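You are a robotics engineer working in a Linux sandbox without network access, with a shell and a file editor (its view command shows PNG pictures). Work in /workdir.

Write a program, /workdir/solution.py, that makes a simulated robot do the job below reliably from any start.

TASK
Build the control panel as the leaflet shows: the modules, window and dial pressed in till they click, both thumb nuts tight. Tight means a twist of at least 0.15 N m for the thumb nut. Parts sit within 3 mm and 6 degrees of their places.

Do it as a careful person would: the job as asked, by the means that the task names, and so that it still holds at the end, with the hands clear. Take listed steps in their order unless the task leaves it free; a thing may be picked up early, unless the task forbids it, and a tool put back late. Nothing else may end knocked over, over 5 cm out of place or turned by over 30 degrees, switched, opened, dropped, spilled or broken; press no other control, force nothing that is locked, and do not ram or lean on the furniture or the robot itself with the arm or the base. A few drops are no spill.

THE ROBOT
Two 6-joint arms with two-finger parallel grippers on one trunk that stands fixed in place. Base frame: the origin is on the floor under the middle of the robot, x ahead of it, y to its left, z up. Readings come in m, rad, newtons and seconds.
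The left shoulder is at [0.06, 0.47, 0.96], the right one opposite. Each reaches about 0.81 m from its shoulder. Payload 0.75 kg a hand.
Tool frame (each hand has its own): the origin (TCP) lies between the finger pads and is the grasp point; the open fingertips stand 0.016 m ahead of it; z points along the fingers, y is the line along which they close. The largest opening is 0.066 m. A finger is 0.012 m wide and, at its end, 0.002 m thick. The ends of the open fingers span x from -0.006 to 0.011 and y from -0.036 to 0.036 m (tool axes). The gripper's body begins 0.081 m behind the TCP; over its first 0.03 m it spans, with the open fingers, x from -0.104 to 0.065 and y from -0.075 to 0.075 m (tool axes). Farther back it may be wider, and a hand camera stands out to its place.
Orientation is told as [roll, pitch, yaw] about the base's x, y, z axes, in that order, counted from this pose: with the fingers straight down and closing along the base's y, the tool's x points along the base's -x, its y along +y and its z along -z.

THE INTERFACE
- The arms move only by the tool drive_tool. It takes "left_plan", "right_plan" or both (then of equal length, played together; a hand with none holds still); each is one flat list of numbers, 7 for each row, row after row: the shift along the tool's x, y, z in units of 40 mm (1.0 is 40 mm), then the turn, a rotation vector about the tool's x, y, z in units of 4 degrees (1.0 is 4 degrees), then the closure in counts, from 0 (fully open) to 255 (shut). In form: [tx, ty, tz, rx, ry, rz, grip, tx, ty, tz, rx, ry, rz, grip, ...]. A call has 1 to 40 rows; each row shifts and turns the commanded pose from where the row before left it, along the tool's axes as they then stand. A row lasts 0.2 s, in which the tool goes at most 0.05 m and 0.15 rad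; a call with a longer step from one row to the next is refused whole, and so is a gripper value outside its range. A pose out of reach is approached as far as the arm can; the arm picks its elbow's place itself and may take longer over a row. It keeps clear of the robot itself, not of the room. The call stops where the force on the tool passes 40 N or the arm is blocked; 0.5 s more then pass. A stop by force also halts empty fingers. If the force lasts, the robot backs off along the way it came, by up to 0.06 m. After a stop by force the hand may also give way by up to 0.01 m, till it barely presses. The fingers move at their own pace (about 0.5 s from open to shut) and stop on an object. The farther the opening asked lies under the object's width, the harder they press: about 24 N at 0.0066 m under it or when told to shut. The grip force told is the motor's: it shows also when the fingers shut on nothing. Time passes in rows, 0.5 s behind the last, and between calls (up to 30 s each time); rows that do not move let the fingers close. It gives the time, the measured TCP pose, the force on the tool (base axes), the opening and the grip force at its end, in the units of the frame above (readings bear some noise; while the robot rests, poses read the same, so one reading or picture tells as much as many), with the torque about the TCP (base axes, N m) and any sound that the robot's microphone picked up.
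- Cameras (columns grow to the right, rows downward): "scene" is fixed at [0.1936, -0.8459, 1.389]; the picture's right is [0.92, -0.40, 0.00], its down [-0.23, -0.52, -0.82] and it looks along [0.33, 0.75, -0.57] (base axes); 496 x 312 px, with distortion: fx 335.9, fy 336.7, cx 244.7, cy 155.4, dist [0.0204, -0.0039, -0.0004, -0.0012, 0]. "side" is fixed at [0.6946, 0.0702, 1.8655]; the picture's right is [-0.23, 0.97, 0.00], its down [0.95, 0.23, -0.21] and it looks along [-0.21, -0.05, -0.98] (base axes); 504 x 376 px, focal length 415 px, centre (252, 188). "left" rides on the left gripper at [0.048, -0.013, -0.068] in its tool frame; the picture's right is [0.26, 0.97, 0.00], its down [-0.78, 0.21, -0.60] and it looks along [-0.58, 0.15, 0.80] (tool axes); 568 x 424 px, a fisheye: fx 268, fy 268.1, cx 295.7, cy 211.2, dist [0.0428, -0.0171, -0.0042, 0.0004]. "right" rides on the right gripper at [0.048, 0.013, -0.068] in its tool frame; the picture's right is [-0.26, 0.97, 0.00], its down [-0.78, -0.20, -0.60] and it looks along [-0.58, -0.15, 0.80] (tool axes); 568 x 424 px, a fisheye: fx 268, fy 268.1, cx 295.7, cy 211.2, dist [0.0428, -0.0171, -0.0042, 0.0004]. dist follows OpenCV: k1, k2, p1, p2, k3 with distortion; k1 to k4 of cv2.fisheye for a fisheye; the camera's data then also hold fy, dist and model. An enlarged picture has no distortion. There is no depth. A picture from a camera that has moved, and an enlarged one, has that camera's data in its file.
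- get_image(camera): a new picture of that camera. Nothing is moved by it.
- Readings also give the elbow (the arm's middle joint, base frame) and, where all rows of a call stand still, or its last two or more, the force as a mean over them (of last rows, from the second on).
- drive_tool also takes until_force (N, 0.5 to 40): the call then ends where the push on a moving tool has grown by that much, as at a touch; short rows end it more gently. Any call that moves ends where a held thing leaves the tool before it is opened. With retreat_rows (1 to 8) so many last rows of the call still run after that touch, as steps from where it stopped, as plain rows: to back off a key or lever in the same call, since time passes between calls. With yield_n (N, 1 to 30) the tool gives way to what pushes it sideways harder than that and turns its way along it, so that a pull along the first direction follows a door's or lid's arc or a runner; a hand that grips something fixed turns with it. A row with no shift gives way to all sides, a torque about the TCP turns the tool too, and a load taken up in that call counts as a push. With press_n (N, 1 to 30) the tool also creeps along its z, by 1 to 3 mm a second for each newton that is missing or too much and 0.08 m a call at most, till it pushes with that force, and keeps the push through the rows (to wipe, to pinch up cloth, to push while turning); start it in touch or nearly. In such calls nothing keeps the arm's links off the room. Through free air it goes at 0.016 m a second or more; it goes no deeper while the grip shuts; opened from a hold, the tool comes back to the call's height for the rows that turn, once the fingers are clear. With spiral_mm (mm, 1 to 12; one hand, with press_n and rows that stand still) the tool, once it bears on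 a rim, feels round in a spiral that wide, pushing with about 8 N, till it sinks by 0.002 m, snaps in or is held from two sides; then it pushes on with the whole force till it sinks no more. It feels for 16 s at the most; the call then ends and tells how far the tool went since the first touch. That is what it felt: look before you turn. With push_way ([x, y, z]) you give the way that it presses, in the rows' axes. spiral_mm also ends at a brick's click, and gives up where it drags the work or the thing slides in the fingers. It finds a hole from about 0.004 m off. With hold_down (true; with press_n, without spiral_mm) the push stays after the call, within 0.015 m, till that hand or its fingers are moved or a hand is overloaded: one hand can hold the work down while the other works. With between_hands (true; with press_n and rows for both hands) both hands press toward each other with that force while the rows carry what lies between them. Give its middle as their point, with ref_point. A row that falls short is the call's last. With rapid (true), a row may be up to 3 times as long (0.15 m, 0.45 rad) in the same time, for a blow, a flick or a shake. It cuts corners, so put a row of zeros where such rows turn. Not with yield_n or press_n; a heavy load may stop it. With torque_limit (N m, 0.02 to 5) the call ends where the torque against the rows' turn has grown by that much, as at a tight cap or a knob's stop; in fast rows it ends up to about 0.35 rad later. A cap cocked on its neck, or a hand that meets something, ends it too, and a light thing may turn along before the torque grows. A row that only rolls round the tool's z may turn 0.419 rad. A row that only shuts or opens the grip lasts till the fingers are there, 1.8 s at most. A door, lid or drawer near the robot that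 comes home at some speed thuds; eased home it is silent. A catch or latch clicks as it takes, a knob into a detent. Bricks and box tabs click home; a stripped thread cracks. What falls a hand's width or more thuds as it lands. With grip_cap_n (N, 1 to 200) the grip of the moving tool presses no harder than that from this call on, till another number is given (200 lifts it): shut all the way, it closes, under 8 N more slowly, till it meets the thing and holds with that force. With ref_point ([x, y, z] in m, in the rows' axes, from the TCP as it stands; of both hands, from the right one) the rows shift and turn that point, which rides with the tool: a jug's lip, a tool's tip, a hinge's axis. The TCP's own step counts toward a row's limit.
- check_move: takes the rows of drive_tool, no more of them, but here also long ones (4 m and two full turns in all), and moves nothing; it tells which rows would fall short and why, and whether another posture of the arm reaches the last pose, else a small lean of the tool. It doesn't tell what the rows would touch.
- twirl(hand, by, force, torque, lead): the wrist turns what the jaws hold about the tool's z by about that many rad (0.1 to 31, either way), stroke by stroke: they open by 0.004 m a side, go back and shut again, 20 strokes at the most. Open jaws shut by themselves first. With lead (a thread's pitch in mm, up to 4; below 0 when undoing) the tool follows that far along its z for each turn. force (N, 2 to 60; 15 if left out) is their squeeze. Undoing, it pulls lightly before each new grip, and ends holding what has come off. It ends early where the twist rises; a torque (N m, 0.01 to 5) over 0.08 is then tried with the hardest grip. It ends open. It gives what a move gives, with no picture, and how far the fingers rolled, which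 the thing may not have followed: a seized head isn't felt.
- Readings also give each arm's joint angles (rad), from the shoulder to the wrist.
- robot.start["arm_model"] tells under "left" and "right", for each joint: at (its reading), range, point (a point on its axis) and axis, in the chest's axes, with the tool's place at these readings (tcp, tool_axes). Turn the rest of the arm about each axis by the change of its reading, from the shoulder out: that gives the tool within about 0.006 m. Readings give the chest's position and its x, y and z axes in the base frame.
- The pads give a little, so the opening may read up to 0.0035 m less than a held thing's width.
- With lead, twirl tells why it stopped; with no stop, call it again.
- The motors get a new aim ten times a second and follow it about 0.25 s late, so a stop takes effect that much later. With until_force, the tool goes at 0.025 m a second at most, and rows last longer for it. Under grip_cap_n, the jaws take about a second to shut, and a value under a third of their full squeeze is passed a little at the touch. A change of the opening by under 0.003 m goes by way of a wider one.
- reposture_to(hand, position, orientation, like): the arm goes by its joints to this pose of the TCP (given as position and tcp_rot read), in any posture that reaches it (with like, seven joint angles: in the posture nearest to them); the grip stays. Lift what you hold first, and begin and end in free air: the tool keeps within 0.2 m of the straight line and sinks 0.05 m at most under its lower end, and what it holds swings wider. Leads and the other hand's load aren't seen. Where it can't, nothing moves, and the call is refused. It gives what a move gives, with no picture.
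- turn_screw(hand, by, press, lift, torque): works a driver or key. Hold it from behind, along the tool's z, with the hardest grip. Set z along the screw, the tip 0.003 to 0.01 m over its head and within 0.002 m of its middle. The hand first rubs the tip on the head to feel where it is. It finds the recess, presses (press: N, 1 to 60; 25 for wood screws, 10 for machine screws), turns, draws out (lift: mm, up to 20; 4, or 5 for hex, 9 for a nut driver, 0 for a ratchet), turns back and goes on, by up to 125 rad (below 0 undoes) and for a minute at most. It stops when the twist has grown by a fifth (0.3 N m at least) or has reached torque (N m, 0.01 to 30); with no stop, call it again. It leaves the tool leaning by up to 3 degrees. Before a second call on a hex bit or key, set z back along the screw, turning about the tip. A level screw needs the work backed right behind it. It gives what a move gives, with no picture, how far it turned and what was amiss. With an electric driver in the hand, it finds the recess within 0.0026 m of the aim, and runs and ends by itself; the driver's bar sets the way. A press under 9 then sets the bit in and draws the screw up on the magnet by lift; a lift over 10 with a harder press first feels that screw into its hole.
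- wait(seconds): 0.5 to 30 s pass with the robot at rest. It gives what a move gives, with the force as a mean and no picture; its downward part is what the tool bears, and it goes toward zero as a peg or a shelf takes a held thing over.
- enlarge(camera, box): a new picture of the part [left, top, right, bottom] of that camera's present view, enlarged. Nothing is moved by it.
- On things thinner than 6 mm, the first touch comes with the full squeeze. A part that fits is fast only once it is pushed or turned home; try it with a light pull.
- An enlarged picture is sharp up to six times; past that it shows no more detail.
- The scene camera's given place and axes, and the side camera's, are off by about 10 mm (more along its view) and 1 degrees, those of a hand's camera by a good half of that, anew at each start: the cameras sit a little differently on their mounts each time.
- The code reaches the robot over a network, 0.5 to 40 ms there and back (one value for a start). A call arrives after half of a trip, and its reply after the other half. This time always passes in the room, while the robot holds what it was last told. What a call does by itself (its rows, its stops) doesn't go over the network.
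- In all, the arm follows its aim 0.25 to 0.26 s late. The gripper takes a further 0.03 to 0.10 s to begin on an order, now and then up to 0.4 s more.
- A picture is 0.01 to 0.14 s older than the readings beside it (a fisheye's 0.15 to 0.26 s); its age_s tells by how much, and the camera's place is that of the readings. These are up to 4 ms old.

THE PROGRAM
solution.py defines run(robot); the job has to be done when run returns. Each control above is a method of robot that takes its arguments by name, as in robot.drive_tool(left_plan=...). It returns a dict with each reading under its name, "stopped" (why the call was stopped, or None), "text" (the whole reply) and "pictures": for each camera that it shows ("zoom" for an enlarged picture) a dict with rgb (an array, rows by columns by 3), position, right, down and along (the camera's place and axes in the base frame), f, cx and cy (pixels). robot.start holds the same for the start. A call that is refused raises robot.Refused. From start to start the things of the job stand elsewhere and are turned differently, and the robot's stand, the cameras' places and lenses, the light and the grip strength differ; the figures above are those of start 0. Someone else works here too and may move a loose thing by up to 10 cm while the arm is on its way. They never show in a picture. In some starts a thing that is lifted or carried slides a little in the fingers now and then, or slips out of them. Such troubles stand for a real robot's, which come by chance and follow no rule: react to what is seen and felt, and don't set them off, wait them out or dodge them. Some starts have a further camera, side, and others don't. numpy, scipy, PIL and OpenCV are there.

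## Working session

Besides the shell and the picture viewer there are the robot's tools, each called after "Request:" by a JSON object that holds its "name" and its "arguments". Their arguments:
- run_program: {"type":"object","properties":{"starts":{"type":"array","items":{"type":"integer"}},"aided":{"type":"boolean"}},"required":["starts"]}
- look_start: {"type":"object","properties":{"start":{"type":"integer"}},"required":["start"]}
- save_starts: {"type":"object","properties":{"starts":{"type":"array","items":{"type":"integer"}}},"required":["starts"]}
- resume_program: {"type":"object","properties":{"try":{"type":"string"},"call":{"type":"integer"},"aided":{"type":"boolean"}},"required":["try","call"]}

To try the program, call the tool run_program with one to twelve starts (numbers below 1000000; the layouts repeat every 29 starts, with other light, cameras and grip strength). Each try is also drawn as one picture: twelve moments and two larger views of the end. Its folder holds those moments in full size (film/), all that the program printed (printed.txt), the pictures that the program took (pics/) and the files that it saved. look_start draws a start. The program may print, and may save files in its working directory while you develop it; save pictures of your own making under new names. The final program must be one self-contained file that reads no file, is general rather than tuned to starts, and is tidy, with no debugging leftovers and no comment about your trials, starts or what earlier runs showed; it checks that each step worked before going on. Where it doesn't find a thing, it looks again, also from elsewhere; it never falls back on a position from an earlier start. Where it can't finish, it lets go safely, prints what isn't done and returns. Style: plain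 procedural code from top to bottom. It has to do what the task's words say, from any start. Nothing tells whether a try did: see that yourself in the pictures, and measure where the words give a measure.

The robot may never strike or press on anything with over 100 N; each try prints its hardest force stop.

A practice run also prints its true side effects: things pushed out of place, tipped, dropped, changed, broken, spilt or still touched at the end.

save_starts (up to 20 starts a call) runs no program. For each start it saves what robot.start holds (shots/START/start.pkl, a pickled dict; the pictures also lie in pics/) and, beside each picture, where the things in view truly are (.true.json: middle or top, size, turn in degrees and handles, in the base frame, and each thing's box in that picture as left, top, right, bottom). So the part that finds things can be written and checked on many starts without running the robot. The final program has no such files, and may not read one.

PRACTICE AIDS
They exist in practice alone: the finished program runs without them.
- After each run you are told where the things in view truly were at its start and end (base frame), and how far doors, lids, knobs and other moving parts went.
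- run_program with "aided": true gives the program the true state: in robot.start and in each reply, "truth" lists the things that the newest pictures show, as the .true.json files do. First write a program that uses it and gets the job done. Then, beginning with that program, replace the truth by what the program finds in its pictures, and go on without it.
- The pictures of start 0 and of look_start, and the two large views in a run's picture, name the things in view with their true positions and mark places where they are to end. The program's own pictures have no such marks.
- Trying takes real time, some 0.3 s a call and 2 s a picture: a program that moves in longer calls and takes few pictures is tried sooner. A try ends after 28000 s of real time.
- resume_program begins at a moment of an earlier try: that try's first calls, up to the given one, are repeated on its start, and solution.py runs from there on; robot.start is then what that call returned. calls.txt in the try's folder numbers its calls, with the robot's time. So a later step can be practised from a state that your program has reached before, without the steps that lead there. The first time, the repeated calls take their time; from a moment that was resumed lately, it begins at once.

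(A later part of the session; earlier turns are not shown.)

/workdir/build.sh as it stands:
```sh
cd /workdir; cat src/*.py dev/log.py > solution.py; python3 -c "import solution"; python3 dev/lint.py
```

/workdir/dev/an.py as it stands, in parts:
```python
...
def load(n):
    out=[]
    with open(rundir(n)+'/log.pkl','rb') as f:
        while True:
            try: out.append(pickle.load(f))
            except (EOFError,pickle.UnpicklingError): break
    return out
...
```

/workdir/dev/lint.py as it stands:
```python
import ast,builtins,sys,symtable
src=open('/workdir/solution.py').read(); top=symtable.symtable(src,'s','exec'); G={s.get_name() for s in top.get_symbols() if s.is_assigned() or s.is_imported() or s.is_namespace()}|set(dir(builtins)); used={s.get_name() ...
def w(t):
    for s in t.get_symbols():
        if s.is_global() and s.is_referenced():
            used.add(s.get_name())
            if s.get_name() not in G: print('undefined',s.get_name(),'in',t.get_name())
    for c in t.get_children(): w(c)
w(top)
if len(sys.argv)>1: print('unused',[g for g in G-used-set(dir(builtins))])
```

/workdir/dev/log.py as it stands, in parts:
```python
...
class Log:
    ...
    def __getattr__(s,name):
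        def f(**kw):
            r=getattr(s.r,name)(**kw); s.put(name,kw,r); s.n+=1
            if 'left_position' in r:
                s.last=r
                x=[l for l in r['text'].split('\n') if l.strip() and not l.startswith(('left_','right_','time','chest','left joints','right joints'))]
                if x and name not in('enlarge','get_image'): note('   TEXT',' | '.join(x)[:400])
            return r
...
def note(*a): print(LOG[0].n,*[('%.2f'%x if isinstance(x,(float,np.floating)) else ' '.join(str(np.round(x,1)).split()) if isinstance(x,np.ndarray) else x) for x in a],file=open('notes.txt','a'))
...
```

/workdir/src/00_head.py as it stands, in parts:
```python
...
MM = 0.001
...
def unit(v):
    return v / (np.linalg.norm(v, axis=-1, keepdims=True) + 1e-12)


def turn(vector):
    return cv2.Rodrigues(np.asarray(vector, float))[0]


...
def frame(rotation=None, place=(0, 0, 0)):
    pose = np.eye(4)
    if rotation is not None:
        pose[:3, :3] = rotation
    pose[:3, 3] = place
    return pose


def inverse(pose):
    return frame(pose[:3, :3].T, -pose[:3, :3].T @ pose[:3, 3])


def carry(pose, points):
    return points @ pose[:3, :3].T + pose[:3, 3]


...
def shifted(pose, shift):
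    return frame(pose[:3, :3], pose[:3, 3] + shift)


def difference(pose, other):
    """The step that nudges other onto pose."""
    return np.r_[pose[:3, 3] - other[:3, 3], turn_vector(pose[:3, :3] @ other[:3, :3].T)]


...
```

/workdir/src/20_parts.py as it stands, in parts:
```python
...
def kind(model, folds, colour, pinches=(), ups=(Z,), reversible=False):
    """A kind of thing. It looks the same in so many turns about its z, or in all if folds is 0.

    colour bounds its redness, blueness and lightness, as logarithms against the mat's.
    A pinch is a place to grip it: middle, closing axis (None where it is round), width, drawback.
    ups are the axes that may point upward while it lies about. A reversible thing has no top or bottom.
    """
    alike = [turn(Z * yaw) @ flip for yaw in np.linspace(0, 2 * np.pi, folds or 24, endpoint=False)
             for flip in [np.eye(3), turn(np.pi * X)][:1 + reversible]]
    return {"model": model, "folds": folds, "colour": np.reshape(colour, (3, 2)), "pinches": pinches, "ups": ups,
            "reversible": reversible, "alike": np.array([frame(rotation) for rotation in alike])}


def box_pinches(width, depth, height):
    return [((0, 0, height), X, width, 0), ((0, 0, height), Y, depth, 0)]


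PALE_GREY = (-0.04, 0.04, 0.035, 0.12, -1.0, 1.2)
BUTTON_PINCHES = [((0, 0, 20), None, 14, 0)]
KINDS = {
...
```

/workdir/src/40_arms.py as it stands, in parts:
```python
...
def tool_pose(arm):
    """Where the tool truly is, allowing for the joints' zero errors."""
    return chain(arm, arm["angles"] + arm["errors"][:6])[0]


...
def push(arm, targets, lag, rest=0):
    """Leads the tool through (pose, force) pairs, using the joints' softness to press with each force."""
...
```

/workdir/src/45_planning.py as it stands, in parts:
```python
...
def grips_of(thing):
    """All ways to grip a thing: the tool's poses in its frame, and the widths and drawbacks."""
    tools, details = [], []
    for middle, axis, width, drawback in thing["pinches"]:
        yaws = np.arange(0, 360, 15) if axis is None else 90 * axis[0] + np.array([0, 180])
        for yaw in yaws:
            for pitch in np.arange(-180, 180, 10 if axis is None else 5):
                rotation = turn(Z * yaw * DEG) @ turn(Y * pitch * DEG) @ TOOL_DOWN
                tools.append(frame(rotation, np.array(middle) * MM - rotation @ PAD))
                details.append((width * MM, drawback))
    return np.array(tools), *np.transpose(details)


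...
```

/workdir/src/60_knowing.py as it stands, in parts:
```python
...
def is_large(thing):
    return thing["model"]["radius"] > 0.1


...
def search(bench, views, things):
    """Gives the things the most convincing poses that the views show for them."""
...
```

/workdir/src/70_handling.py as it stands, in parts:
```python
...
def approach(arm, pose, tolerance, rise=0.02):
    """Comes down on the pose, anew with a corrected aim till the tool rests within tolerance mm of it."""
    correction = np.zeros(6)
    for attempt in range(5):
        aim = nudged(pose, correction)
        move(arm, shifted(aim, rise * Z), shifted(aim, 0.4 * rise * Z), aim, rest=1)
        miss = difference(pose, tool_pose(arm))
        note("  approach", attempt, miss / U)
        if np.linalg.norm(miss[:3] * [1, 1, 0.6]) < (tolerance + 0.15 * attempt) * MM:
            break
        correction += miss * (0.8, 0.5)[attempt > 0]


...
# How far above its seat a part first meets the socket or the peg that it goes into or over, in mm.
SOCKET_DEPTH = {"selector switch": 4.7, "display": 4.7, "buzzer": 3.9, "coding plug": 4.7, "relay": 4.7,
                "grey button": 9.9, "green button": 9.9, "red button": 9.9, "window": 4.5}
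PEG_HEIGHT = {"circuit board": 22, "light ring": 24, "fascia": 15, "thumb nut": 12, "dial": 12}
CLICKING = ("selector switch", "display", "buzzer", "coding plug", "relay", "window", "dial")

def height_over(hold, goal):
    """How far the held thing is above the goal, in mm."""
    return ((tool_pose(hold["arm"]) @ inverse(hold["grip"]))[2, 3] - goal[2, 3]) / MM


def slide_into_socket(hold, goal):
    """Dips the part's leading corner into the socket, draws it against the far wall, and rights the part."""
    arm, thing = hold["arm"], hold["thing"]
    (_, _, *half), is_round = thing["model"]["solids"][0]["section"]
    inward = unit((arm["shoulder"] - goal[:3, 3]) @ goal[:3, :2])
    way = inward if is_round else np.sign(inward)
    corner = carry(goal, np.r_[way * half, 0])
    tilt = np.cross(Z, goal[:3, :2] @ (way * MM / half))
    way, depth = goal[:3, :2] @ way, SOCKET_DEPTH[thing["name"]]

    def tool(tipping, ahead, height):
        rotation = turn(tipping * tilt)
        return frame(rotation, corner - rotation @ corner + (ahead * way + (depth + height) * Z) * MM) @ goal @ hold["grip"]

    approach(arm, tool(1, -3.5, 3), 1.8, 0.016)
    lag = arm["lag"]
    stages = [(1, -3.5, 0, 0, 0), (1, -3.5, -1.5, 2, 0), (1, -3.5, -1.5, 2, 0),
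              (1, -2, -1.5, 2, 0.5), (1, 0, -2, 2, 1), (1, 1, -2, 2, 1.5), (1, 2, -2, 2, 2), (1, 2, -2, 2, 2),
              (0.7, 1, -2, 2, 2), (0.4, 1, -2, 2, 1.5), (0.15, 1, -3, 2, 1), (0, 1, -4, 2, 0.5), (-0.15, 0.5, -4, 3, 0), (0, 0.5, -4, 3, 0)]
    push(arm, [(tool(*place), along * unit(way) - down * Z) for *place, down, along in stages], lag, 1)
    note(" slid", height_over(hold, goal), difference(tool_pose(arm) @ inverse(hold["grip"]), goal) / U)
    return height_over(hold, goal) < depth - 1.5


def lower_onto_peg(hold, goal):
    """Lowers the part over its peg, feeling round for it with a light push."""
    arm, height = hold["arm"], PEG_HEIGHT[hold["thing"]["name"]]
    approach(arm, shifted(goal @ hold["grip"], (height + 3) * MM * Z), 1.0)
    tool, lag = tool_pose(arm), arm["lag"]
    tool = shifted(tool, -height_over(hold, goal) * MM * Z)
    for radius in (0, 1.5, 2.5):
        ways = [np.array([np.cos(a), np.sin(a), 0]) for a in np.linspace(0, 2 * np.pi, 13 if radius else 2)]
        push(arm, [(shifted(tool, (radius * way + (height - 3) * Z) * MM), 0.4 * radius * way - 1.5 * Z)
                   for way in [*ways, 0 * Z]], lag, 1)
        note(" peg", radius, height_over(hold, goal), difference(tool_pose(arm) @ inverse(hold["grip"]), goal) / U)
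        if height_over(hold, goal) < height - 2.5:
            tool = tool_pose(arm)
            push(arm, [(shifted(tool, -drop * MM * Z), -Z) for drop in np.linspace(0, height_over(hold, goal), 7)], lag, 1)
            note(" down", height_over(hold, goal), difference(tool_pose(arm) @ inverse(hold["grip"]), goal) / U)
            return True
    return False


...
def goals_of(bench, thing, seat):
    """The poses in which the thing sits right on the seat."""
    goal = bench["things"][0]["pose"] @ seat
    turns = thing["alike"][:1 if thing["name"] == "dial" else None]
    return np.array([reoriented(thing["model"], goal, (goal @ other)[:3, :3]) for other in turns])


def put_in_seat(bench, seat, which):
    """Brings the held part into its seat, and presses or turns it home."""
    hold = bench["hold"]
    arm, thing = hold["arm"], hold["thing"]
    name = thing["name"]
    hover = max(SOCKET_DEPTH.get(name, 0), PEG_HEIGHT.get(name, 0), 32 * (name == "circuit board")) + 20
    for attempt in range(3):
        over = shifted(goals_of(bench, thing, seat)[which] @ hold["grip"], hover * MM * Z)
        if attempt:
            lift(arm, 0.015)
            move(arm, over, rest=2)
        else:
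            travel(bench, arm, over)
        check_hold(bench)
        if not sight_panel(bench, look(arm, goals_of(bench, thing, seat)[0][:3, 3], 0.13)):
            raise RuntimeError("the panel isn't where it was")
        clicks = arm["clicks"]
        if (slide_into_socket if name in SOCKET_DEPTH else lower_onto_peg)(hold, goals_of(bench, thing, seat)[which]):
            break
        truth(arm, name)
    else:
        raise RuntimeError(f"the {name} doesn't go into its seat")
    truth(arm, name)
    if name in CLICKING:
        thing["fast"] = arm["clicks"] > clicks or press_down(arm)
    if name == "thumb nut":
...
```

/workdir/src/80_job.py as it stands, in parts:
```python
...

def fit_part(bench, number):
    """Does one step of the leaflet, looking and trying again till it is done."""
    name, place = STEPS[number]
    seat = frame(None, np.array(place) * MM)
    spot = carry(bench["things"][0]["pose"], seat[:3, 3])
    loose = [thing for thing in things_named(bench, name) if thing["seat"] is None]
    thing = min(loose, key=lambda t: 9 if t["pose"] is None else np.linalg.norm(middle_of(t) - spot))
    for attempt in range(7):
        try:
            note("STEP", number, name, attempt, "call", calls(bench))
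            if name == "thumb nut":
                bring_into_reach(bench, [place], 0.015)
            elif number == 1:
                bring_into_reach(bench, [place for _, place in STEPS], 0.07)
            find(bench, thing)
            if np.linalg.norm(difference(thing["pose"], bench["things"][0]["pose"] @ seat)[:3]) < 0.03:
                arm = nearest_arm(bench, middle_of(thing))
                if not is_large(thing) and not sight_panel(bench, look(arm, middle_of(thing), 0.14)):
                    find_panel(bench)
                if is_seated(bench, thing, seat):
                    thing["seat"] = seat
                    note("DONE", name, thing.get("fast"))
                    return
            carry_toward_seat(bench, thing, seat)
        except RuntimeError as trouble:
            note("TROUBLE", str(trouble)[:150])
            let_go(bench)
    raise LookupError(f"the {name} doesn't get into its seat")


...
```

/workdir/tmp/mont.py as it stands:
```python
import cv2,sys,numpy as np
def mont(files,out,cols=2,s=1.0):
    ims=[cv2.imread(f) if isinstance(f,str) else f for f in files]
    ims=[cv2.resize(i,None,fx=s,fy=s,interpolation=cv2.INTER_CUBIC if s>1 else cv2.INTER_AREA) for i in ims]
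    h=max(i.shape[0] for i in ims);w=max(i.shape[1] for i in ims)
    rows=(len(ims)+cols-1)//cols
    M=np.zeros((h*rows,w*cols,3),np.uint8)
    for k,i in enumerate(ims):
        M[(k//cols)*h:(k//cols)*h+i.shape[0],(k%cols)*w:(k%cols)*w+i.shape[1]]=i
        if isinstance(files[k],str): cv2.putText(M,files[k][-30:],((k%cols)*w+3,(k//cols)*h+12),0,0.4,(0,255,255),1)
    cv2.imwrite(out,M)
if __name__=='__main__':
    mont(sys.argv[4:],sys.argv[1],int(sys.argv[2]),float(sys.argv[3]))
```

```bash
cd /workdir && cat dev/e9.py | tail -60 | cut -c1-220; python3 - <<'E'
import sys; sys.path.insert(0,'dev')
from an import *
L=load((17,3)); print(L[95][2]['text']); print([k for k in L[95][2]])
E
```

```text
STIFF=np.array([70,220,200,50,60,20.])
def pushes(arm,items,rest=0):
    aims=[];q=arm['angles']+arm['errors'][:6]
    for P,F in items:
        q=solve(arm,P,q); aims.append(q-arm['errors'][:6]+arm['bias']+chain(arm,q)[1][:3].T@F/STIFF)
    r=drive(arm,aims,rest)
    if r['stopped']: print(r['stopped'])
    else: arm['lag']=aims[-1]-arm['angles']
    x=[l for l in r['text'].split('\n') if not l.startswith(('left','right','time','chest'))]
    if x: print(x)
    return r
def rel(robot,bx,by):
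    T={t['name']:t for t in robot.get_image(camera='side')['truth'] if t['centre'][1]<.1}
    b=T['circuit board']; t=T['grey push button']
    S=np.array(b['centre'])+turn(Z*b['yaw']*DEG)@[bx*MM,by*MM,0]; S[2]=.769
    d=S-[*t['centre'][:2],t['foot_top_z'][0]]; print('  rel',d*1e3,t['tilt'],b['centre'],b['yaw']); return d
def run(robot):
    robot=Log(robot); L,R=arms0(robot); rng=np.random.default_rng(0); R['grip']=147
    G=hand([.357,-.049,.773],45,20); move(R,shifted(G,.06*Z)); settle(R,shifted(G,.015*Z)); move(R,G,rest=1); grip(R,0); G=tool_pose(R)
    move(R,shifted(G,.07*Z)); P=shifted(G,np.array([.530,-.076,.749+.03])-[.357,-.049,.749]); move(R,shifted(P,.04*Z)); settle(R,P)
    for mode in 'PPPPTTTTTTSSS':
        P0=shifted(tool_pose(R),rel(robot,32,-25)); P0[:3,:3]=G[:3,:3]; a=rng.uniform(0,6.28); off=np.array([np.cos(a),np.sin(a),0])*{'P':0,'T':1.5,'S':2}[mode]*MM
        P=shifted(P0,off); print(mode,off*1e3); foot=carry(P,PAD)-.024*Z
        def st(t): print('   ',t,difference(tool_pose(R),P0)/U,robot.last['right_ft_force'])
        if mode=='P':
            settle(R,shifted(P,.003*Z)); R['bias']=R['lag']; A=tool_pose(R); A[2,3]=P[2,3]
            pushes(R,[(A,0*Z),(shifted(A,-.002*Z),-1*Z),(shifted(A,-.003*Z),-2*Z)],2); st('peck')
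        if mode=='T':
            a=rng.uniform(0,6.28); u=np.array([np.cos(a),np.sin(a),0]); print('   u',u)
            def at(al,du,dz): return frame(None,foot+du*MM*u+dz*MM*Z)@frame(turn(np.cross(Z,u)*al*DEG))@frame(None,-foot)@P
            settle(R,at(7,-4,3),2); R['bias']=R['lag']
            pushes(R,[(at(7,-4,0),0*Z),(at(7,-4,-1),-2*Z)]); st('touch')
            pushes(R,[(at(7,d,-1),-2*Z+f*u) for d,f in ((-2,.5),(0,1),(1,2),(2,2.5))],1); st('slid')
            pushes(R,[(at(al,1,z),-2*Z+f*u) for al,z,f in ((5,-1,2.5),(3,-2,2),(1,-3,1),(0,-4,0))],1); st('up')
        if mode=='S':
            settle(R,shifted(P,.003*Z)); press(R,8,4); st('spiral')
        R['bias']=LAG.mean(0); A=tool_pose(R); pushes(R,[(A,0*Z),(A,3*Z)]); move(R,shifted(P0,.012*Z),pace=.3,rest=1)
time: 169.5
left_position: [0.5057, 0.198, 0.7983]
left_tcp_rot: [-0.037, -0.072, -1.253]
left_ft_force: [-4.1, 1.3, 8.1]
left_mean force: [-3.62, 1.12, 8.67]
left_torque: [0.11, 0.11, 0.03]
left_finger_gap: 0.018
left_grip_force: 31.9
left_joint angles: [0.52, 0.763, 0.0, 1.288, 0.084, 1.065, -0.775]
left_elbow: [0.2778, 0.3437, 1.1328]
right_position: [0.3708, -0.4787, 0.9776]
right_tcp_rot: [0.007, 0.04, 0.037]
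right_ft_force: [0.5, 0.2, -0.2]
right_mean force: [-0.11, -0.06, 0.05]
right_torque: [0.05, -0.06, 0.01]
right_finger_gap: 0.0662
right_grip_force: 0.0
right_joint angles: [-0.03, -0.091, 0.0, 1.957, 0.003, 1.318, -0.07]
right_elbow: [0.0895, -0.4704, 1.2642]
left joints allow a turn about the tool's z of: [2.269, -3.84]
chest position: [-0.0001, 0.0002, 0.96]
chest axes: [[1.0, 0.0, 0.0002], [0.0, 1.0, 0.0], [-0.0002, 0.0, 1.0]]
stops so far: 1, the hardest at 41 N
['stopped', 'text', 'time', 'left_position', 'left_tcp_rot', 'left_ft_force', 'left_mean force', 'left_torque', 'left_finger_gap', 'left_grip_force', 'left_joint angles', 'left_elbow', 'right_position', 'right_tcp_rot', 'right_ft_force', 'right_mean force', 'right_torque', 'right_finger_gap', 'right_grip_force', 'right_joint angles', 'right_elbow', "left joints allow a turn about the tool's z of", 'chest position', 'chest axes', 'stops so far', 'truth', 'pictures']
```

```bash
cd /workdir && cat > dev/ed.py <<'E'
import glob,re,sys
def _find(old):
    hits=[(f,open(f).read()) for f in sorted(glob.glob('/workdir/src/*.py'))+['/workdir/dev/log.py']]
    hits=[(f,t) for f,t in hits if old in t]
    assert len(hits)==1 and hits[0][1].count(old)==1,('matches',[(f,t.count(old)) for f,t in hits],old[:80])
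    return hits[0]
def sub(old,new):
    f,t=_find(old); open(f,'w').write(t.replace(old,new))
def fn(name,new):
    "replace top-level function"
    f,t=_find('\ndef %s('%name); a=t.index('\ndef %s('%name)+1
    m=re.search(r'\n\n\n(?=\S)|\Z',t[a:]); e=a+m.start()
    new=new.strip('\n')
    open(f,'w').write((t[:a]+new+(t[e:] or '\n')) if new else t[:a].rstrip('\n')+(t[e:] or '\n'))
E
cat > sh.py <<'E'
import sys,glob,re
t=''.join(open(f).read() for f in sorted(glob.glob('/workdir/src/*.py')))
for n in sys.argv[1:]:
    a=t.index('\ndef %s('%n)+1; print(t[a:a+re.search(r'\n\n\n(?=\S)|\Z',t[a:]).start()]+'\n')
E
cd dev && python3 - <<'E'
from ed import *
sub("'left joints','right joints'))]","'left joints','right joints','stops so far'))]")
sub('''    A pinch is a place to grip it: middle, closing axis (None where it is round), width, drawback.''','''    A pinch is a place to grip it: middle, the closing line's angles from its y, width, drawback.''')
sub('''    return [((0, 0, height), X, width, 0), ((0, 0, height), Y, depth, 0)]


''','''    return [((0, 0, height), (90, 270), width, 0), ((0, 0, height), ACROSS, depth, 0)]


ACROSS, ANY_WAY = (0, 180), range(0, 360, 15)
''')
t=open('../src/20_parts.py').read()
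a=t.index('BUTTON_PINCHES = ')
import re
b=re.sub(r'\), None, (\d)',r'), ANY_WAY, \1',t[a:]).replace('), Y, ','), ACROSS, ')
b=b.replace("[((x, -25, 7.5), ANY_WAY, 19.7, abs(x) / 60) for x in (-24, 4, 32)]","[((x, -25, 7.5), range(half - 45, half + 46, 15), 19.7, abs(x) / 60)\n                           for x in (-24, 4, 32) for half in ACROSS]")
open('../src/20_parts.py','w').write(t[:a]+b)
sub('''    for middle, axis, width, drawback in thing["pinches"]:
        yaws = np.arange(0, 360, 15) if axis is None else 90 * axis[0] + np.array([0, 180])
''','''    for middle, yaws, width, drawback in thing["pinches"]:
''')
sub("10 if axis is None else 5","10 if len(yaws) > 2 else 5")
sub('''            break
        correction += miss * (0.8, 0.5)[attempt > 0]''','''            break
        if miss[2] + correction[2] < -9 * MM:
            raise RuntimeError("something is in the way")
        correction += miss * (0.8, 0.5)[attempt > 0]''')
sub('''PEG_HEIGHT = {"circuit board": 22, "light ring": 24, "fascia": 15, "thumb nut": 12, "dial": 12}
''','''# For the parts that go over pegs: the radius of the peg, and the height of the hole's mouth in the part.
PEGS = {"circuit board": (6, 0), "light ring": (3, 0), "fascia": (3, 10), "thumb nut": (3, 0), "dial": (3, 0)}
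''')
sub('''SOCKET_DEPTH = {"selector switch": 4.7, "display": 4.7, "buzzer": 3.9, "coding plug": 4.7, "relay": 4.7,
                "grey button": 9.9, "green button": 9.9, "red button": 9.9, "window": 4.5}''','''ENTRY = {"circuit board": 22, "selector switch": 4.7, "display": 4.7, "buzzer": 3.9, "coding plug": 4.7, "relay": 4.7,
         "grey button": 9.9, "green button": 9.9, "red button": 9.9, "light ring": 24, "fascia": 15, "thumb nut": 12,
         "dial": 12, "window": 4.5}''')
fn('slide_into_socket','''
def slide_in(hold, goal):
    """Tilts the part so that the rims dip into each other, draws it along till they catch, and rights it.

    Tells whether the part has gone in.
    """
    arm, thing = hold["arm"], hold["thing"]
    depth = ENTRY[thing["name"]]
    (_, _, *half), is_round = thing["model"]["solids"][0]["section"]
    inward = unit((arm["shoulder"] - goal[:3, 3]) @ goal[:3, :2])
    way = inward if is_round else np.sign(inward) * [not is_large(thing), 1]
    if thing["name"] in PEGS:
        radius, mouth = PEGS[thing["name"]]
        pivot, slope, back = np.r_[-radius * way, mouth] * MM, -0.12 * way, -min(0.8 * radius, 3.5)
    else:
        pivot, slope, back = np.r_[way * half, 0], way * MM / half, -3.5
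    pivot, tilt, way = carry(goal, pivot), np.cross(Z, goal[:3, :2] @ slope), goal[:3, :2] @ way

    def tool(tipping, ahead, height):
        rotation = turn(tipping * tilt)
        return frame(rotation, pivot - rotation @ pivot + (ahead * way + (depth + height) * Z) * MM) @ goal @ hold["grip"]

    approach(arm, tool(1, back, 3), 1.0 + 0.2 * abs(back), 0.016)
    lag = arm["lag"]
    stages = [(1, back, 0, 0, 0), (1, back, -1, 2, 0), (1, back, -1, 2, 0),
              (1, back / 2, -1, 2, 0.5), (1, 0, -1, 2, 1), (1, 1, -1, 2, 1.5), (1, 2, -1, 2, 2), (1, 2, -1, 2, 2),
              (0.7, 1, -1, 2, 2), (0.4, 1, -2, 2, 1.5), (0.15, 1, -3, 2, 1), (0, 1, -4, 2, 0.5), (-0.15, 0.5, -4, 3, 0), (0, 0.5, -4, 3, 0)]
    for part in (stages[:3], stages[3:8], stages[8:]):
        reply = push(arm, [(tool(*place), along * unit(way) - down * Z) for *place, down, along in part], lag)
        note(" slid", way, difference(tool_pose(arm) @ inverse(hold["grip"]), shifted(goal, depth * MM * Z)) / U, np.array(reply[arm["name"] + "_ft_force"]))
    if height_over(hold, goal) > depth - 1.5:
        return False
    start, left = tool_pose(arm), height_over(hold, goal)
    if left > 1 and thing["name"] != "thumb nut":
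        reply = push(arm, [(shifted(start, -drop * MM * Z), -Z) for drop in np.linspace(0, left, 2 + int(left / 4))], lag, 1)
        note(" down", difference(tool_pose(arm) @ inverse(hold["grip"]), goal) / U, np.array(reply[arm["name"] + "_ft_force"]))
    return True
''')
fn('lower_onto_peg','')
sub('''max(SOCKET_DEPTH.get(name, 0), PEG_HEIGHT.get(name, 0), 32 * (name == "circuit board")) + 20''','''ENTRY[name] + (30 if name == "circuit board" else 20)''')
sub("(slide_into_socket if name in SOCKET_DEPTH else lower_onto_peg)(hold, goals_of(bench, thing, seat)[which]):","slide_in(hold, goals_of(bench, thing, seat)[which]) or name == 'thumb nut':")
sub("for attempt in range(7):","for attempt in range(4):")
sub('''        fit_part(bench, number)
''','''        try:
            fit_part(bench, number)
        except LookupError as trouble:
            note("GIVE UP", trouble)
            if number == 0:
                break
''')
E
cd .. && sh build.sh
```

```text
(no output)
```

Request:
{"name": "run_program", "arguments": {"starts": [3,6,13], "aided": true}}

```text
start 3: the program ran to its end; ended at 297 s after 193 calls; force stops 0; side effects: panel board is still touched; picture: runs/018_start3/film.png
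truly, at the start (base frame, m): panel housing middle [0.527, 0.202, 0.771], turned -90.0 degrees; circuit board middle [0.392, 0.206, 0.767], turned -90.0 degrees; grey push button middle [0.313, 0.589, 0.764], turned -159.0 degrees; grey push button middle [0.306, 0.548, 0.764], turned -28.0 degrees; grey push button middle [0.31, 0.372, 0.764], turned 176.0 degrees; grey push button middle [0.55, 0.624, 0.764], turned -59.0 degrees; green push button middle [0.606, 0.376, 0.764], turned -121.0 degrees; red push button middle [0.334, 0.509, 0.764], turned -179.0 degrees; light ring middle [0.575, 0.539, 0.754], turned -87.0 degrees; fascia middle [0.494, -0.046, 0.764], turned 0.0 degrees; display module middle [0.429, 0.621, 0.758], turned 82.0 degrees; selector switch middle [0.398, 0.525, 0.767], turned 101.0 degrees; relay middle [0.617, 0.201, 0.757], turned 49.0 degrees; relay middle [0.545, 0.435, 0.757], turned -136.0 degrees; coding plug middle [0.454, 0.402, 0.757], turned 165.0 degrees; buzzer middle [0.311, 0.416, 0.756], turned 149.0 degrees
truly, at the end (base frame, m): panel housing middle [0.509, 0.203, 0.771], turned -88.0 degrees; circuit board middle [0.41, 0.456, 0.97], turned -118.0 degrees; grey push button middle [0.313, 0.589, 0.764], turned -159.0 degrees; grey push button middle [0.306, 0.548, 0.764], turned -28.0 degrees; grey push button middle [0.31, 0.372, 0.764], turned 176.0 degrees; grey push button middle [0.55, 0.624, 0.764], turned -59.0 degrees; green push button middle [0.606, 0.376, 0.764], turned -121.0 degrees; red push button middle [0.334, 0.509, 0.764], turned -179.0 degrees; light ring middle [0.575, 0.539, 0.754], turned -87.0 degrees; fascia middle [0.494, -0.046, 0.764], turned 0.0 degrees; display module middle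 [0.429, 0.621, 0.758], turned 82.0 degrees; selector switch middle [0.398, 0.525, 0.767], turned 101.0 degrees; relay middle [0.617, 0.201, 0.757], turned 49.0 degrees; relay middle [0.545, 0.435, 0.757], turned -136.0 degrees; coding plug middle [0.454, 0.402, 0.757], turned 165.0 degrees; buzzer middle [0.311, 0.416, 0.756], turned 149.0 degrees

start 6: the program ran to its end; ended at 3478 s after 1965 calls; force stops 6, the hardest at 49 N; side effects: none; picture: runs/018_start6/film.png
truly, at the start (base frame, m): panel housing middle [0.498, -0.048, 0.771], turned -91.0 degrees; circuit board middle [0.363, -0.04, 0.767], turned -91.0 degrees; grey push button middle [0.394, 0.168, 0.764], turned 55.0 degrees; grey push button middle [0.293, 0.217, 0.764], turned -4.0 degrees; grey push button middle [0.358, 0.24, 0.764], turned 148.0 degrees; grey push button middle [0.518, 0.255, 0.764], turned -64.0 degrees; green push button middle [0.499, 0.166, 0.764], turned 119.0 degrees; red push button middle [0.367, 0.271, 0.764], turned -85.0 degrees; light ring middle [0.562, 0.311, 0.754], turned 27.0 degrees; fascia middle [0.421, -0.313, 0.76], turned -1.0 degrees; display module middle [0.364, 0.316, 0.758], turned 6.0 degrees; selector switch middle [0.476, 0.373, 0.767], turned 96.0 degrees; relay middle [0.404, 0.398, 0.757], turned -32.0 degrees; relay middle [0.598, 0.123, 0.757], turned -172.0 degrees; coding plug middle [0.294, 0.361, 0.757], turned -22.0 degrees; buzzer middle [0.369, 0.382, 0.756], turned -101.0 degrees
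truly, at the end (base frame, m): panel housing middle [0.468, -0.025, 0.771], turned -83.0 degrees; circuit board middle [0.468, -0.025, 0.766], turned -83.0 degrees; grey push button middle [0.337, -0.051, 0.756], turned -111.0 degrees; grey push button middle [0.323, -0.012, 0.756], turned -116.0 degrees; grey push button middle [0.279, 0.125, 0.756], turned 70.0 degrees; grey push button middle [0.518, 0.255, 0.764], turned -64.0 degrees; green push button middle [0.349, -0.032, 0.756], turned -127.0 degrees; red push button middle [0.337, 0.175, 0.756], turned 10.0 degrees; light ring middle [0.458, 0.059, 0.776], turned 127.0 degrees; fascia middle [0.468, -0.025, 0.775], turned -83.0 degrees; display module middle [0.491, -0.055, 0.768], turned -83.0 degrees; selector switch middle [0.457, 0.059, 0.777], turned 97.0 degrees; relay middle [0.426, 0.093, 0.768], turned -83.0 degrees; relay middle [0.48, 0.099, 0.768], turned 97.0 degrees; coding plug middle [0.397, -0.051, 0.755], turned -138.0 degrees; buzzer middle [0.336, 0.003, 0.756], turned -53.0 degrees

start 13: the program ran to its end; ended at 254 s after 162 calls; force stops 0; side effects: none; picture: runs/018_start13/film.png
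truly, at the start (base frame, m): panel housing middle [0.507, -0.106, 0.771], turned -89.0 degrees; circuit board middle [0.372, -0.102, 0.767], turned -89.0 degrees; grey push button middle [0.405, 0.162, 0.764], turned 79.0 degrees; grey push button middle [0.33, 0.315, 0.764], turned 174.0 degrees; grey push button middle [0.462, 0.387, 0.755], turned 25.0 degrees; grey push button middle [0.325, 0.283, 0.764], turned 75.0 degrees; green push button middle [0.291, 0.115, 0.764], turned 76.0 degrees; red push button middle [0.586, 0.028, 0.764], turned -105.0 degrees; light ring middle [0.531, 0.26, 0.754], turned -22.0 degrees; fascia middle [0.475, -0.354, 0.764], turned 1.0 degrees; display module middle [0.423, 0.319, 0.758], turned 7.0 degrees; selector switch middle [0.409, 0.216, 0.767], turned -135.0 degrees; relay middle [0.593, 0.172, 0.757], turned -48.0 degrees; relay middle [0.309, 0.167, 0.757], turned -119.0 degrees; coding plug middle [0.582, 0.305, 0.757], turned -64.0 degrees; buzzer middle [0.592, 0.122, 0.756], turned 48.0 degrees
truly, at the end (base frame, m): panel housing middle [0.537, -0.107, 0.771], turned -80.0 degrees; circuit board middle [0.342, -0.098, 0.767], turned -92.0 degrees; grey push button middle [0.405, 0.162, 0.764], turned 79.0 degrees; grey push button middle [0.33, 0.315, 0.764], turned 174.0 degrees; grey push button middle [0.462, 0.387, 0.755], turned 25.0 degrees; grey push button middle [0.325, 0.283, 0.764], turned 75.0 degrees; green push button middle [0.291, 0.115, 0.764], turned 76.0 degrees; red push button middle [0.586, 0.028, 0.764], turned -105.0 degrees; light ring middle [0.531, 0.26, 0.754], turned -22.0 degrees; fascia middle [0.475, -0.354, 0.764], turned 1.0 degrees; display module middle [0.423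, 0.319, 0.758], turned 7.0 degrees; selector switch middle [0.409, 0.216, 0.767], turned -135.0 degrees; relay middle [0.593, 0.172, 0.757], turned -48.0 degrees; relay middle [0.309, 0.167, 0.757], turned -119.0 degrees; coding plug middle [0.582, 0.305, 0.757], turned -64.0 degrees; buzzer middle [0.592, 0.122, 0.756], turned 48.0 degrees
```

```bash
cd /workdir; cat > n.sh <<'E'
#!/bin/sh
# n.sh RUN START FROM TO [grep-pattern]
f=$(printf "/workdir/runs/%03d_start%d/notes.txt" $1 $2)
awk -v a=$3 -v b=$4 '$1>=a && $1<=b' $f | grep -E "${5:-.}" | sed 's/  */ /g; s/\[ /[/g; s/ \]/]/g; s/\. / /g; s/\.\]/]/g' | cut -c1-${W:-170}
E
chmod +x n.sh; ./n.sh 18 3 68 135; echo; ./n.sh 18 13 68 162 "STEP|slid|TRUE|TROU|TEXT|plan"; echo;  ./n.sh 18 6 0 3000 "DONE|GIVE"; ./n.sh 18 6 0 3000 "TEXT|TROU" | sed 's/[-0-9.]\+/N/g' | sort | uniq -c | sort -rn
```

```text
68 label 0.85
68 STEP 0 circuit board 0 call 68 t=136 cpu=58
70 examine circuit board left 0.95 [-0.1 -0 -0] tilt 0.56 foot 7.91
70 plan left 0.07 lean 0.56 width 19.70 stretch 406.13
72 hover 0.91 [-0.6 0 0.1 -0.1 0.3 -0]
73 approach 0 [-2.2 -1 -0.9 -0.4 0.2 0.1]
74 approach 1 [1.9 -2.2 0.1 0 0.1 -0.2]
75 approach 2 [-0.8 0.2 0.1 0 0 0.3]
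76 gap 18.80 19.70
80 hold 0.88 [2.6 0 -0.6 0.3 -0.2 -0.3]
80 seat cost 0.01 detour 2.63
82 hold 0.87 [-0.1 0.2 0.1 -0.1 -0.1 -0.1]
83 panel 0.94 [-1.8 0.7 1.1 0.4 0 0.2]
84 approach 0 [0.3 -3.2 4 -0.5 -0.4 -0.1]
85 approach 1 [-0.5 1.2 1.5 0.1 -0 0.2]
86 slid [-1 -0 -0] [2 0.3 -2.8 -0.1 6.9 -0.3] [4.1 -2 1.3]
87 slid [-1 -0 -0] [-10.1 1.2 -14 0.7 8.2 -0.5] [9.1 -3.1 -3.7]
88 slid [-1 -0 -0] [-10.8 2.6 -21 1.2 1.7 -0.6] [1.4 -0.5 -5.9]
89 TRUE circuit board [-1 -1] foot 8.00 yaw 0.00 tilt 1 housing [0.515, 0.204] -90.00
94 TRUE circuit board [-1 0] foot 8.00 yaw 0.00 tilt 0 housing [0.515, 0.204] -90.00
94 STEP 0 circuit board 1 call 94 t=163 cpu=61
96 examine circuit board left 0.93 [-0.6 -0.5 -1.9] tilt 0.13 foot 7.33
96 seated? [-11.1 2.2 -0.9 -0 0.6 -0.1]
96 plan left 2.60 lean 0.13 width 19.70 stretch 487.51
98 hover 0.88 [1.1 0.8 -0.5 -0.1 0.2 0.1]
99 approach 0 [0.1 0.9 1.1 -0.4 0 0.2]
100 gap 18.60 19.70
104 hold 0.91 [0.3 0.1 -0.3 0.2 0.1 -0.2]
104 seat cost 0.48 detour 2.98
106 hold 0.90 [-0 0.1 -0 -0.1 0 -0]
107 panel 0.00 [0 0 0 0 -0 -1.5]
107 panel 1.00 [-14 -1.3 -12.4 7.8 -10.9 -3.6]
108 approach 0 [-3.1 -0.1 -10.5 -0.4 0.6 0.2]
108 TROUBLE something is in the way
112 set down [2.4 0.9 -0.6 0 -0.6 -0.3]
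116 STEP 0 circuit board 2 call 116 t=190 cpu=63
118 examine circuit board left 0.94 [0.9 1.8 0.3] tilt 0.54 foot 8.27
118 plan left 0.91 lean 9.49 width 19.70 stretch 386.80
120 hover 0.89 [1 0.3 -0.5 -0.2 0.5 0]
121 approach 0 [-2.3 0.5 -0.8 -0.1 0.7 0.5]
122 approach 1 [2 -1.1 -0.5 -0 -0.3 -0.2]
123 gap 18.80 19.70
127 hold 0.89 [0.5 0.1 -0.3 0.1 0.2 0.4]
127 seat cost 0.23 detour 3.75
129 hold 0.89 [1.7 -0.2 -0.2 0.9 10.2 0.3]
130 panel 0.82 [6.3 -3.4 16.2 -1 2.9 0.6]
131 approach 0 [-3.9 -0 -5.5 -0.2 0.7 0]
132 approach 1 [-1 0.2 -4.7 -0.1 0.2 0.1]
132 TROUBLE something is in the way

69 plan right 0.07 lean 0.42 width 19.70 stretch 466.66
84 TROUBLE something is in the way
92 STEP 0 circuit board 1 call 92 t=166 cpu=60
94 plan right 0.32 lean 0.35 width 19.70 stretch 453.96
107 TROUBLE something is in the way
115 STEP 0 circuit board 2 call 115 t=193 cpu=63
117 plan right 1.41 lean 9.74 width 19.70 stretch 492.67
129 TROUBLE the panel isn't where it was
137 STEP 0 circuit board 3 call 137 t=219 cpu=66
139 plan right 1.52 lean 0.52 width 19.70 stretch 471.37
153 TROUBLE something is in the way

93 DONE circuit board False
128 DONE selector switch False
182 DONE display False
360 GIVE UP the buzzer isn't found
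412 GIVE UP the coding plug doesn't get into its seat
531 DONE relay False
597 DONE relay False
745 GIVE UP the grey button isn't found
864 GIVE UP the grey button isn't found
1033 GIVE UP the grey button doesn't get into its seat
1153 GIVE UP the grey button isn't found
1304 GIVE UP the green button doesn't get into its seat
1470 GIVE UP the red button isn't found
1527 DONE light ring False
1616 GIVE UP the fascia doesn't get into its seat
1732 GIVE UP the thumb nut doesn't get into its seat
1899 GIVE UP the thumb nut isn't found
1936 GIVE UP the dial doesn't get into its seat
1964 GIVE UP the window doesn't get into its seat
     17 N TROUBLE something is in the way
      7 N TEXT heard: snap
      5 N TEXT heard: pop
      4 N TROUBLE stopped in row N (right hand): the force on the tool passed its limit at N N (the readings are from after the stop); the commanded pose is now the me
      3 N TEXT stopped in row N (right hand): the force on the tool passed its limit at N N (the readings are from after the stop); the commanded pose is now the measured one
      2 N TROUBLE the grey button isn't where it was
      2 N TROUBLE stopped in row N (right hand): the held thing left the tool; the commanded pose is now the measured one
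      2 N TEXT stopped in row N (right hand): the held thing left the tool; the commanded pose is now the measured one
      2 N TEXT stopped in row N (left hand): the force on the tool passed its limit at N N (the readings are from after the stop); the commanded pose is now the measured one
      1 N TROUBLE the relay doesn't go into its seat
      1 N TROUBLE the grey button can't be made out between the fingers
      1 N TROUBLE the green button isn't where it was
      1 N TROUBLE the fingers missed the grey button
      1 N TROUBLE stopped in row N (left hand): the force on the tool passed its limit at N N (the readings are from after the stop); the commanded pose is now the mea
      1 N TEXT right hand out of reach, approached as far as the arm can: row N (row N: the arm would meet the robot's body; short by N m and N rad)
      1 N TEXT right hand out of reach, approached as far as the arm can: row N (row N: joint N at its end (N is at the shoulder); short by N m and N rad) | stopped in
      1 N TEXT right hand out of reach, approached as far as the arm can: row N (row N: joint N at its end (N is at the shoulder); short by N m and N rad)
      1 N TEXT left hand out of reach, approached as far as the arm can: row N (row N: the arm can't take that pose from this posture; short by N m and N rad)
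```

```bash
cd /workdir && W=130 ./n.sh 18 6 80 245 | grep -v -E " gap | hover"
```

```text
80 approach 0 [2.6 0.9 2.8 -0.1 -0.5 0.1]
81 approach 1 [-0.5 0.7 -0.3 -0 0.4 -0.1]
82 slid [-1 0 -0] [3.1 -1.3 -0.1 -0.3 7.3 -0] [-11.9 -12.7 6.2]
83 slid [-1 0 -0] [2.7 -0.6 -1.9 0 6.8 -0.2] [12.3 9.6 3.6]
84 slid [-1 0 -0] [2.5 -0.7 -2.9 -0.4 -0.2 -0] [-4.3 -4.5 7.4]
85 down [1.4 -0.7 0.8 -0.6 0.4 -0.2] [-6.1 -5.7 6.2]
86 TRUE circuit board [0 0] foot 8.00 yaw 0.00 tilt 1 housing [0.5, -0.049] -92.00
91 TRUE circuit board [-1 1] foot 8.00 yaw 0.00 tilt 0 housing [0.5, -0.049] -92.00
91 STEP 0 circuit board 1 call 91 t=158 cpu=57
93 examine circuit board right 0.91 [0.1 0.1 0.7] tilt 0.06 foot 8.17
93 seated? [1.5 -0.2 1.5 1.3 0.8 0.2]
93 DONE circuit board False
93 STEP 1 selector switch 0 call 93 t=160 cpu=57
96 examine selector switch left 0.94 [1.4 -2.1 -1.5] tilt 0.37 foot -1.47
96 plan left 1.48 lean 9.91 width 6.00 stretch 386.91
99 approach 0 [0.6 2.5 -1.7 1 0.1 -0.5]
100 approach 1 [-0.9 1.5 -1.5 0.2 0.4 0.1]
105 hold 0.91 [0.9 0.3 -0.3 -0.4 -0 -0]
105 seat cost 0.31 detour 4.20
107 hold 0.87 [0 -0.1 -0.4 -1 -1.3 0.4]
108 panel 0.83 [-0.1 -2.5 -0.3 -0.2 -0.3 -0.1]
109 approach 0 [-2.4 0.7 -0.7 -0.3 -0.2 0]
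110 approach 1 [1.2 -1 0.7 0.3 -0.2 -0.1]
111 slid [-1 1 -0] [1.9 -1.9 -0 -3.9 -3.6 0] [-12 12.7 6.7]
112 slid [-1 1 -0] [0.8 0.1 -0.7 -4.5 -4.5 -0] [11.4 -10.1 5.4]
113 TEXT heard: snap
113 slid [-1 1 -0] [-0.2 0.2 -5.5 0.6 0.3 0.2] [8.4 -7.2 10.2]
114 TRUE selector switch [-85 1.5] foot 10.00 yaw 180.00 tilt 0 housing [0.499, -0.048] -91.00
115 press 6 [-0.1 0 -0.1 0.3 0.2 0.1] [-6.3 6 7]
116 press 12 [0.1 -0.1 -0.3 0.3 0.3 0.1] [-10.7 8.5 12.6]
117 press 18 [-0.5 0.3 -3.4 0.5 0.4 -0] [2.7 -2.4 17.6]
118 press 24 [-0.5 0.3 -3.5 0.5 0.4 -0] [-5.6 4.8 23.8]
119 press 30 [-0.4 0.1 -3.9 0.5 0.3 -0] [16.9 -17 29.6]
125 TRUE selector switch [-85 1.5] foot 10.00 yaw 180.00 tilt 0 housing [0.499, -0.048] -91.00
125 STEP 1 selector switch 1 call 125 t=197 cpu=59
127 examine selector switch left 0.85 [-0.2 0.1 2.5] tilt 0.45 foot 9.97
128 panel 0.86 [-0.8 1.3 0.2 0.1 0 0.3]
128 seated? [-0.1 -0.1 -0 0.1 0.7 0.9]
128 DONE selector switch False
128 STEP 2 display 0 call 128 t=199 cpu=59
130 examine display left 0.96 [1.6 -1.7 -8.3] tilt 2.00 foot -2.50
130 plan left 3.91 lean 2.00 width 30.00 stretch 337.59
133 approach 0 [-0.8 4.1 -0.6 0.6 0.4 0.1]
134 approach 1 [0.1 -1.3 -1 -0.1 -0.1 -0.4]
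139 hold 0.91 [-0.2 0.2 0.5 -0.7 -0.3 -0.2]
139 seat cost 1000.00 detour 3.27
141 hold 0.91 [-0.1 -0.1 0.1 0.2 -0.2 0]
143 set down [4.5 -3.6 -0.2 -0.4 -0.6 0.2]
147 STEP 2 display 1 call 147 t=223 cpu=61
149 examine display left 0.90 [-1.5 0.1 -1.9] tilt 0.71 foot -1.60
149 plan right 0.50 lean 9.33 width 30.00 stretch 486.08
153 approach 0 [0.3 -2.4 -3 -0.3 0.3 -0]
154 approach 1 [0.8 -1.1 0.8 -0.2 0.3 0.1]
159 hold 0.61 [0.7 0 -0.6 0.4 -0.9 -0.2]
159 hold 0.61 [0.7 0 -0.6 0.3 -0.9 -0.2]
159 seat cost 0.28 detour 3.25
161 hold 0.84 [0.1 0 -0.4 0 0.8 0.1]
162 panel 0.89 [0.8 2.1 -0.1 0.2 0.6 -0]
163 approach 0 [0.9 0.1 2.7 -0.1 -0.2 0.1]
164 approach 1 [-0.4 -0.2 -0.3 -0 0 -0.1]
165 slid [-1 -1 0] [2.8 2.8 0.5 1.1 -3.6 0.2] [-3.3 -3.7 5.6]
166 TEXT heard: snap
166 slid [-1 -1 0] [-2.9 -1.5 -4.7 1 -3.3 -0.1] [13.9 13.1 2]
167 slid [-1 -1 0] [-4.9 -1.7 -4.8 -0.8 0.8 0.5] [-6.7 -7 8.2]
168 TRUE display [31.7 19.6] foot 10.00 yaw 0.00 tilt 1 housing [0.495, -0.05] -91.00
169 press 6 [0 0 0 0 0 0] [6.8 4.8 5.1]
170 press 12 [-0.4 -0.2 -0.7 -0 -0 -0] [-8.5 -6.8 11.1]
171 press 18 [-0.3 -0.2 -0.9 -0 0 -0.1] [3.4 1.6 17.8]
172 press 24 [-0.4 -0.2 -1.1 -0 0 -0.1] [-9.7 -8.1 24]
173 press 30 [-0.3 -0.2 -2.3 -0.1 0.1 -0.1] [-11.8 -10.2 29]
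179 TRUE display [31.7 19.6] foot 10.00 yaw 0.00 tilt 0 housing [0.495, -0.05] -91.00
179 STEP 2 display 2 call 179 t=263 cpu=64
181 examine display right 0.82 [-0.5 0.1 2] tilt 1.40 foot 9.28
182 panel 0.90 [-5.4 -1.9 -0.2 -0.1 -0.3 -0.1]
182 seated? [-0.3 -0.1 0.4 -1.2 0.6 -0.4]
182 DONE display False
182 STEP 3 buzzer 0 call 182 t=266 cpu=65
185 examine buzzer left 0.92 [1.1 -2.3 -1.2] tilt 179.22 foot -2.07
187 examine buzzer left 0.97 [1.9 -1.9 -0.4] tilt 179.49 foot -1.29
187 plan left 18.86 lean 39.49 width 14.00 stretch 381.53
190 approach 0 [-2.6 5.1 -2.1 1 0.5 -0.3]
191 approach 1 [0.3 1 -0.6 -0.1 -0.3 0.2]
196 hold 0.94 [-1.5 0 1.3 -1 -0.8 0.2]
196 seat cost 1000.00 detour 15.46
198 hold 0.93 [0.2 -0.1 -0 -0.2 -0.4 0]
200 set down [3.3 -0.1 -0.4 0.2 -0.5 -0.1]
204 STEP 3 buzzer 1 call 204 t=297 cpu=66
206 examine buzzer left 0.81 [0.2 2.4 -0.6] tilt 92.16 foot -0.76
208 examine buzzer left 0.84 [2.5 2.6 -4.9] tilt 86.30 foot -5.37
210 examine buzzer left 0.73 [0.4 5.2 -0.6] tilt 86.55 foot -0.99
210 plan right 11.53 lean 3.45 width 14.00 stretch 505.65
214 approach 0 [0.1 1.1 0.4 -0.1 0.2 0.3]
219 hold 0.84 [0.6 0.3 -0.9 -0.6 -0.3 0.7]
219 seat cost 1000.00 detour 11.39
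221 hold 0.85 [-0.4 -0.1 0.7 1.4 -0.7 -0.5]
223 set down [-0.5 2.5 2.3 0.4 -0.2 0.2]
227 STEP 3 buzzer 2 call 227 t=334 cpu=69
229 examine buzzer right 0.82 [1.5 -0.9 -7.9] tilt 76.59 foot -6.82
231 examine buzzer right 0.82 [0.7 -0.2 -9] tilt 107.72 foot -8.09
233 examine buzzer right 0.80 [0.3 -1.8 -5.1] tilt 88.16 foot -2.73
237 search buzzer 1.93 [439.3 -83.6 748.2]
239 examine buzzer right 0.50 [2.3 -5.7 1.5] tilt 78.16 foot -7.47
241 examine buzzer right 0.00 [5.1 -4.3 -1.7] tilt 90.00 foot -9.33
243 examine buzzer right 0.35 [5 6.3 -1.9] tilt 141.73 foot -12.15
243 search buzzer 1.89 [353.3 -32.1 749.7]
245 examine buzzer right 0.85 [-0.2 0.7 0.4] tilt 104.00 foot -7.05
```

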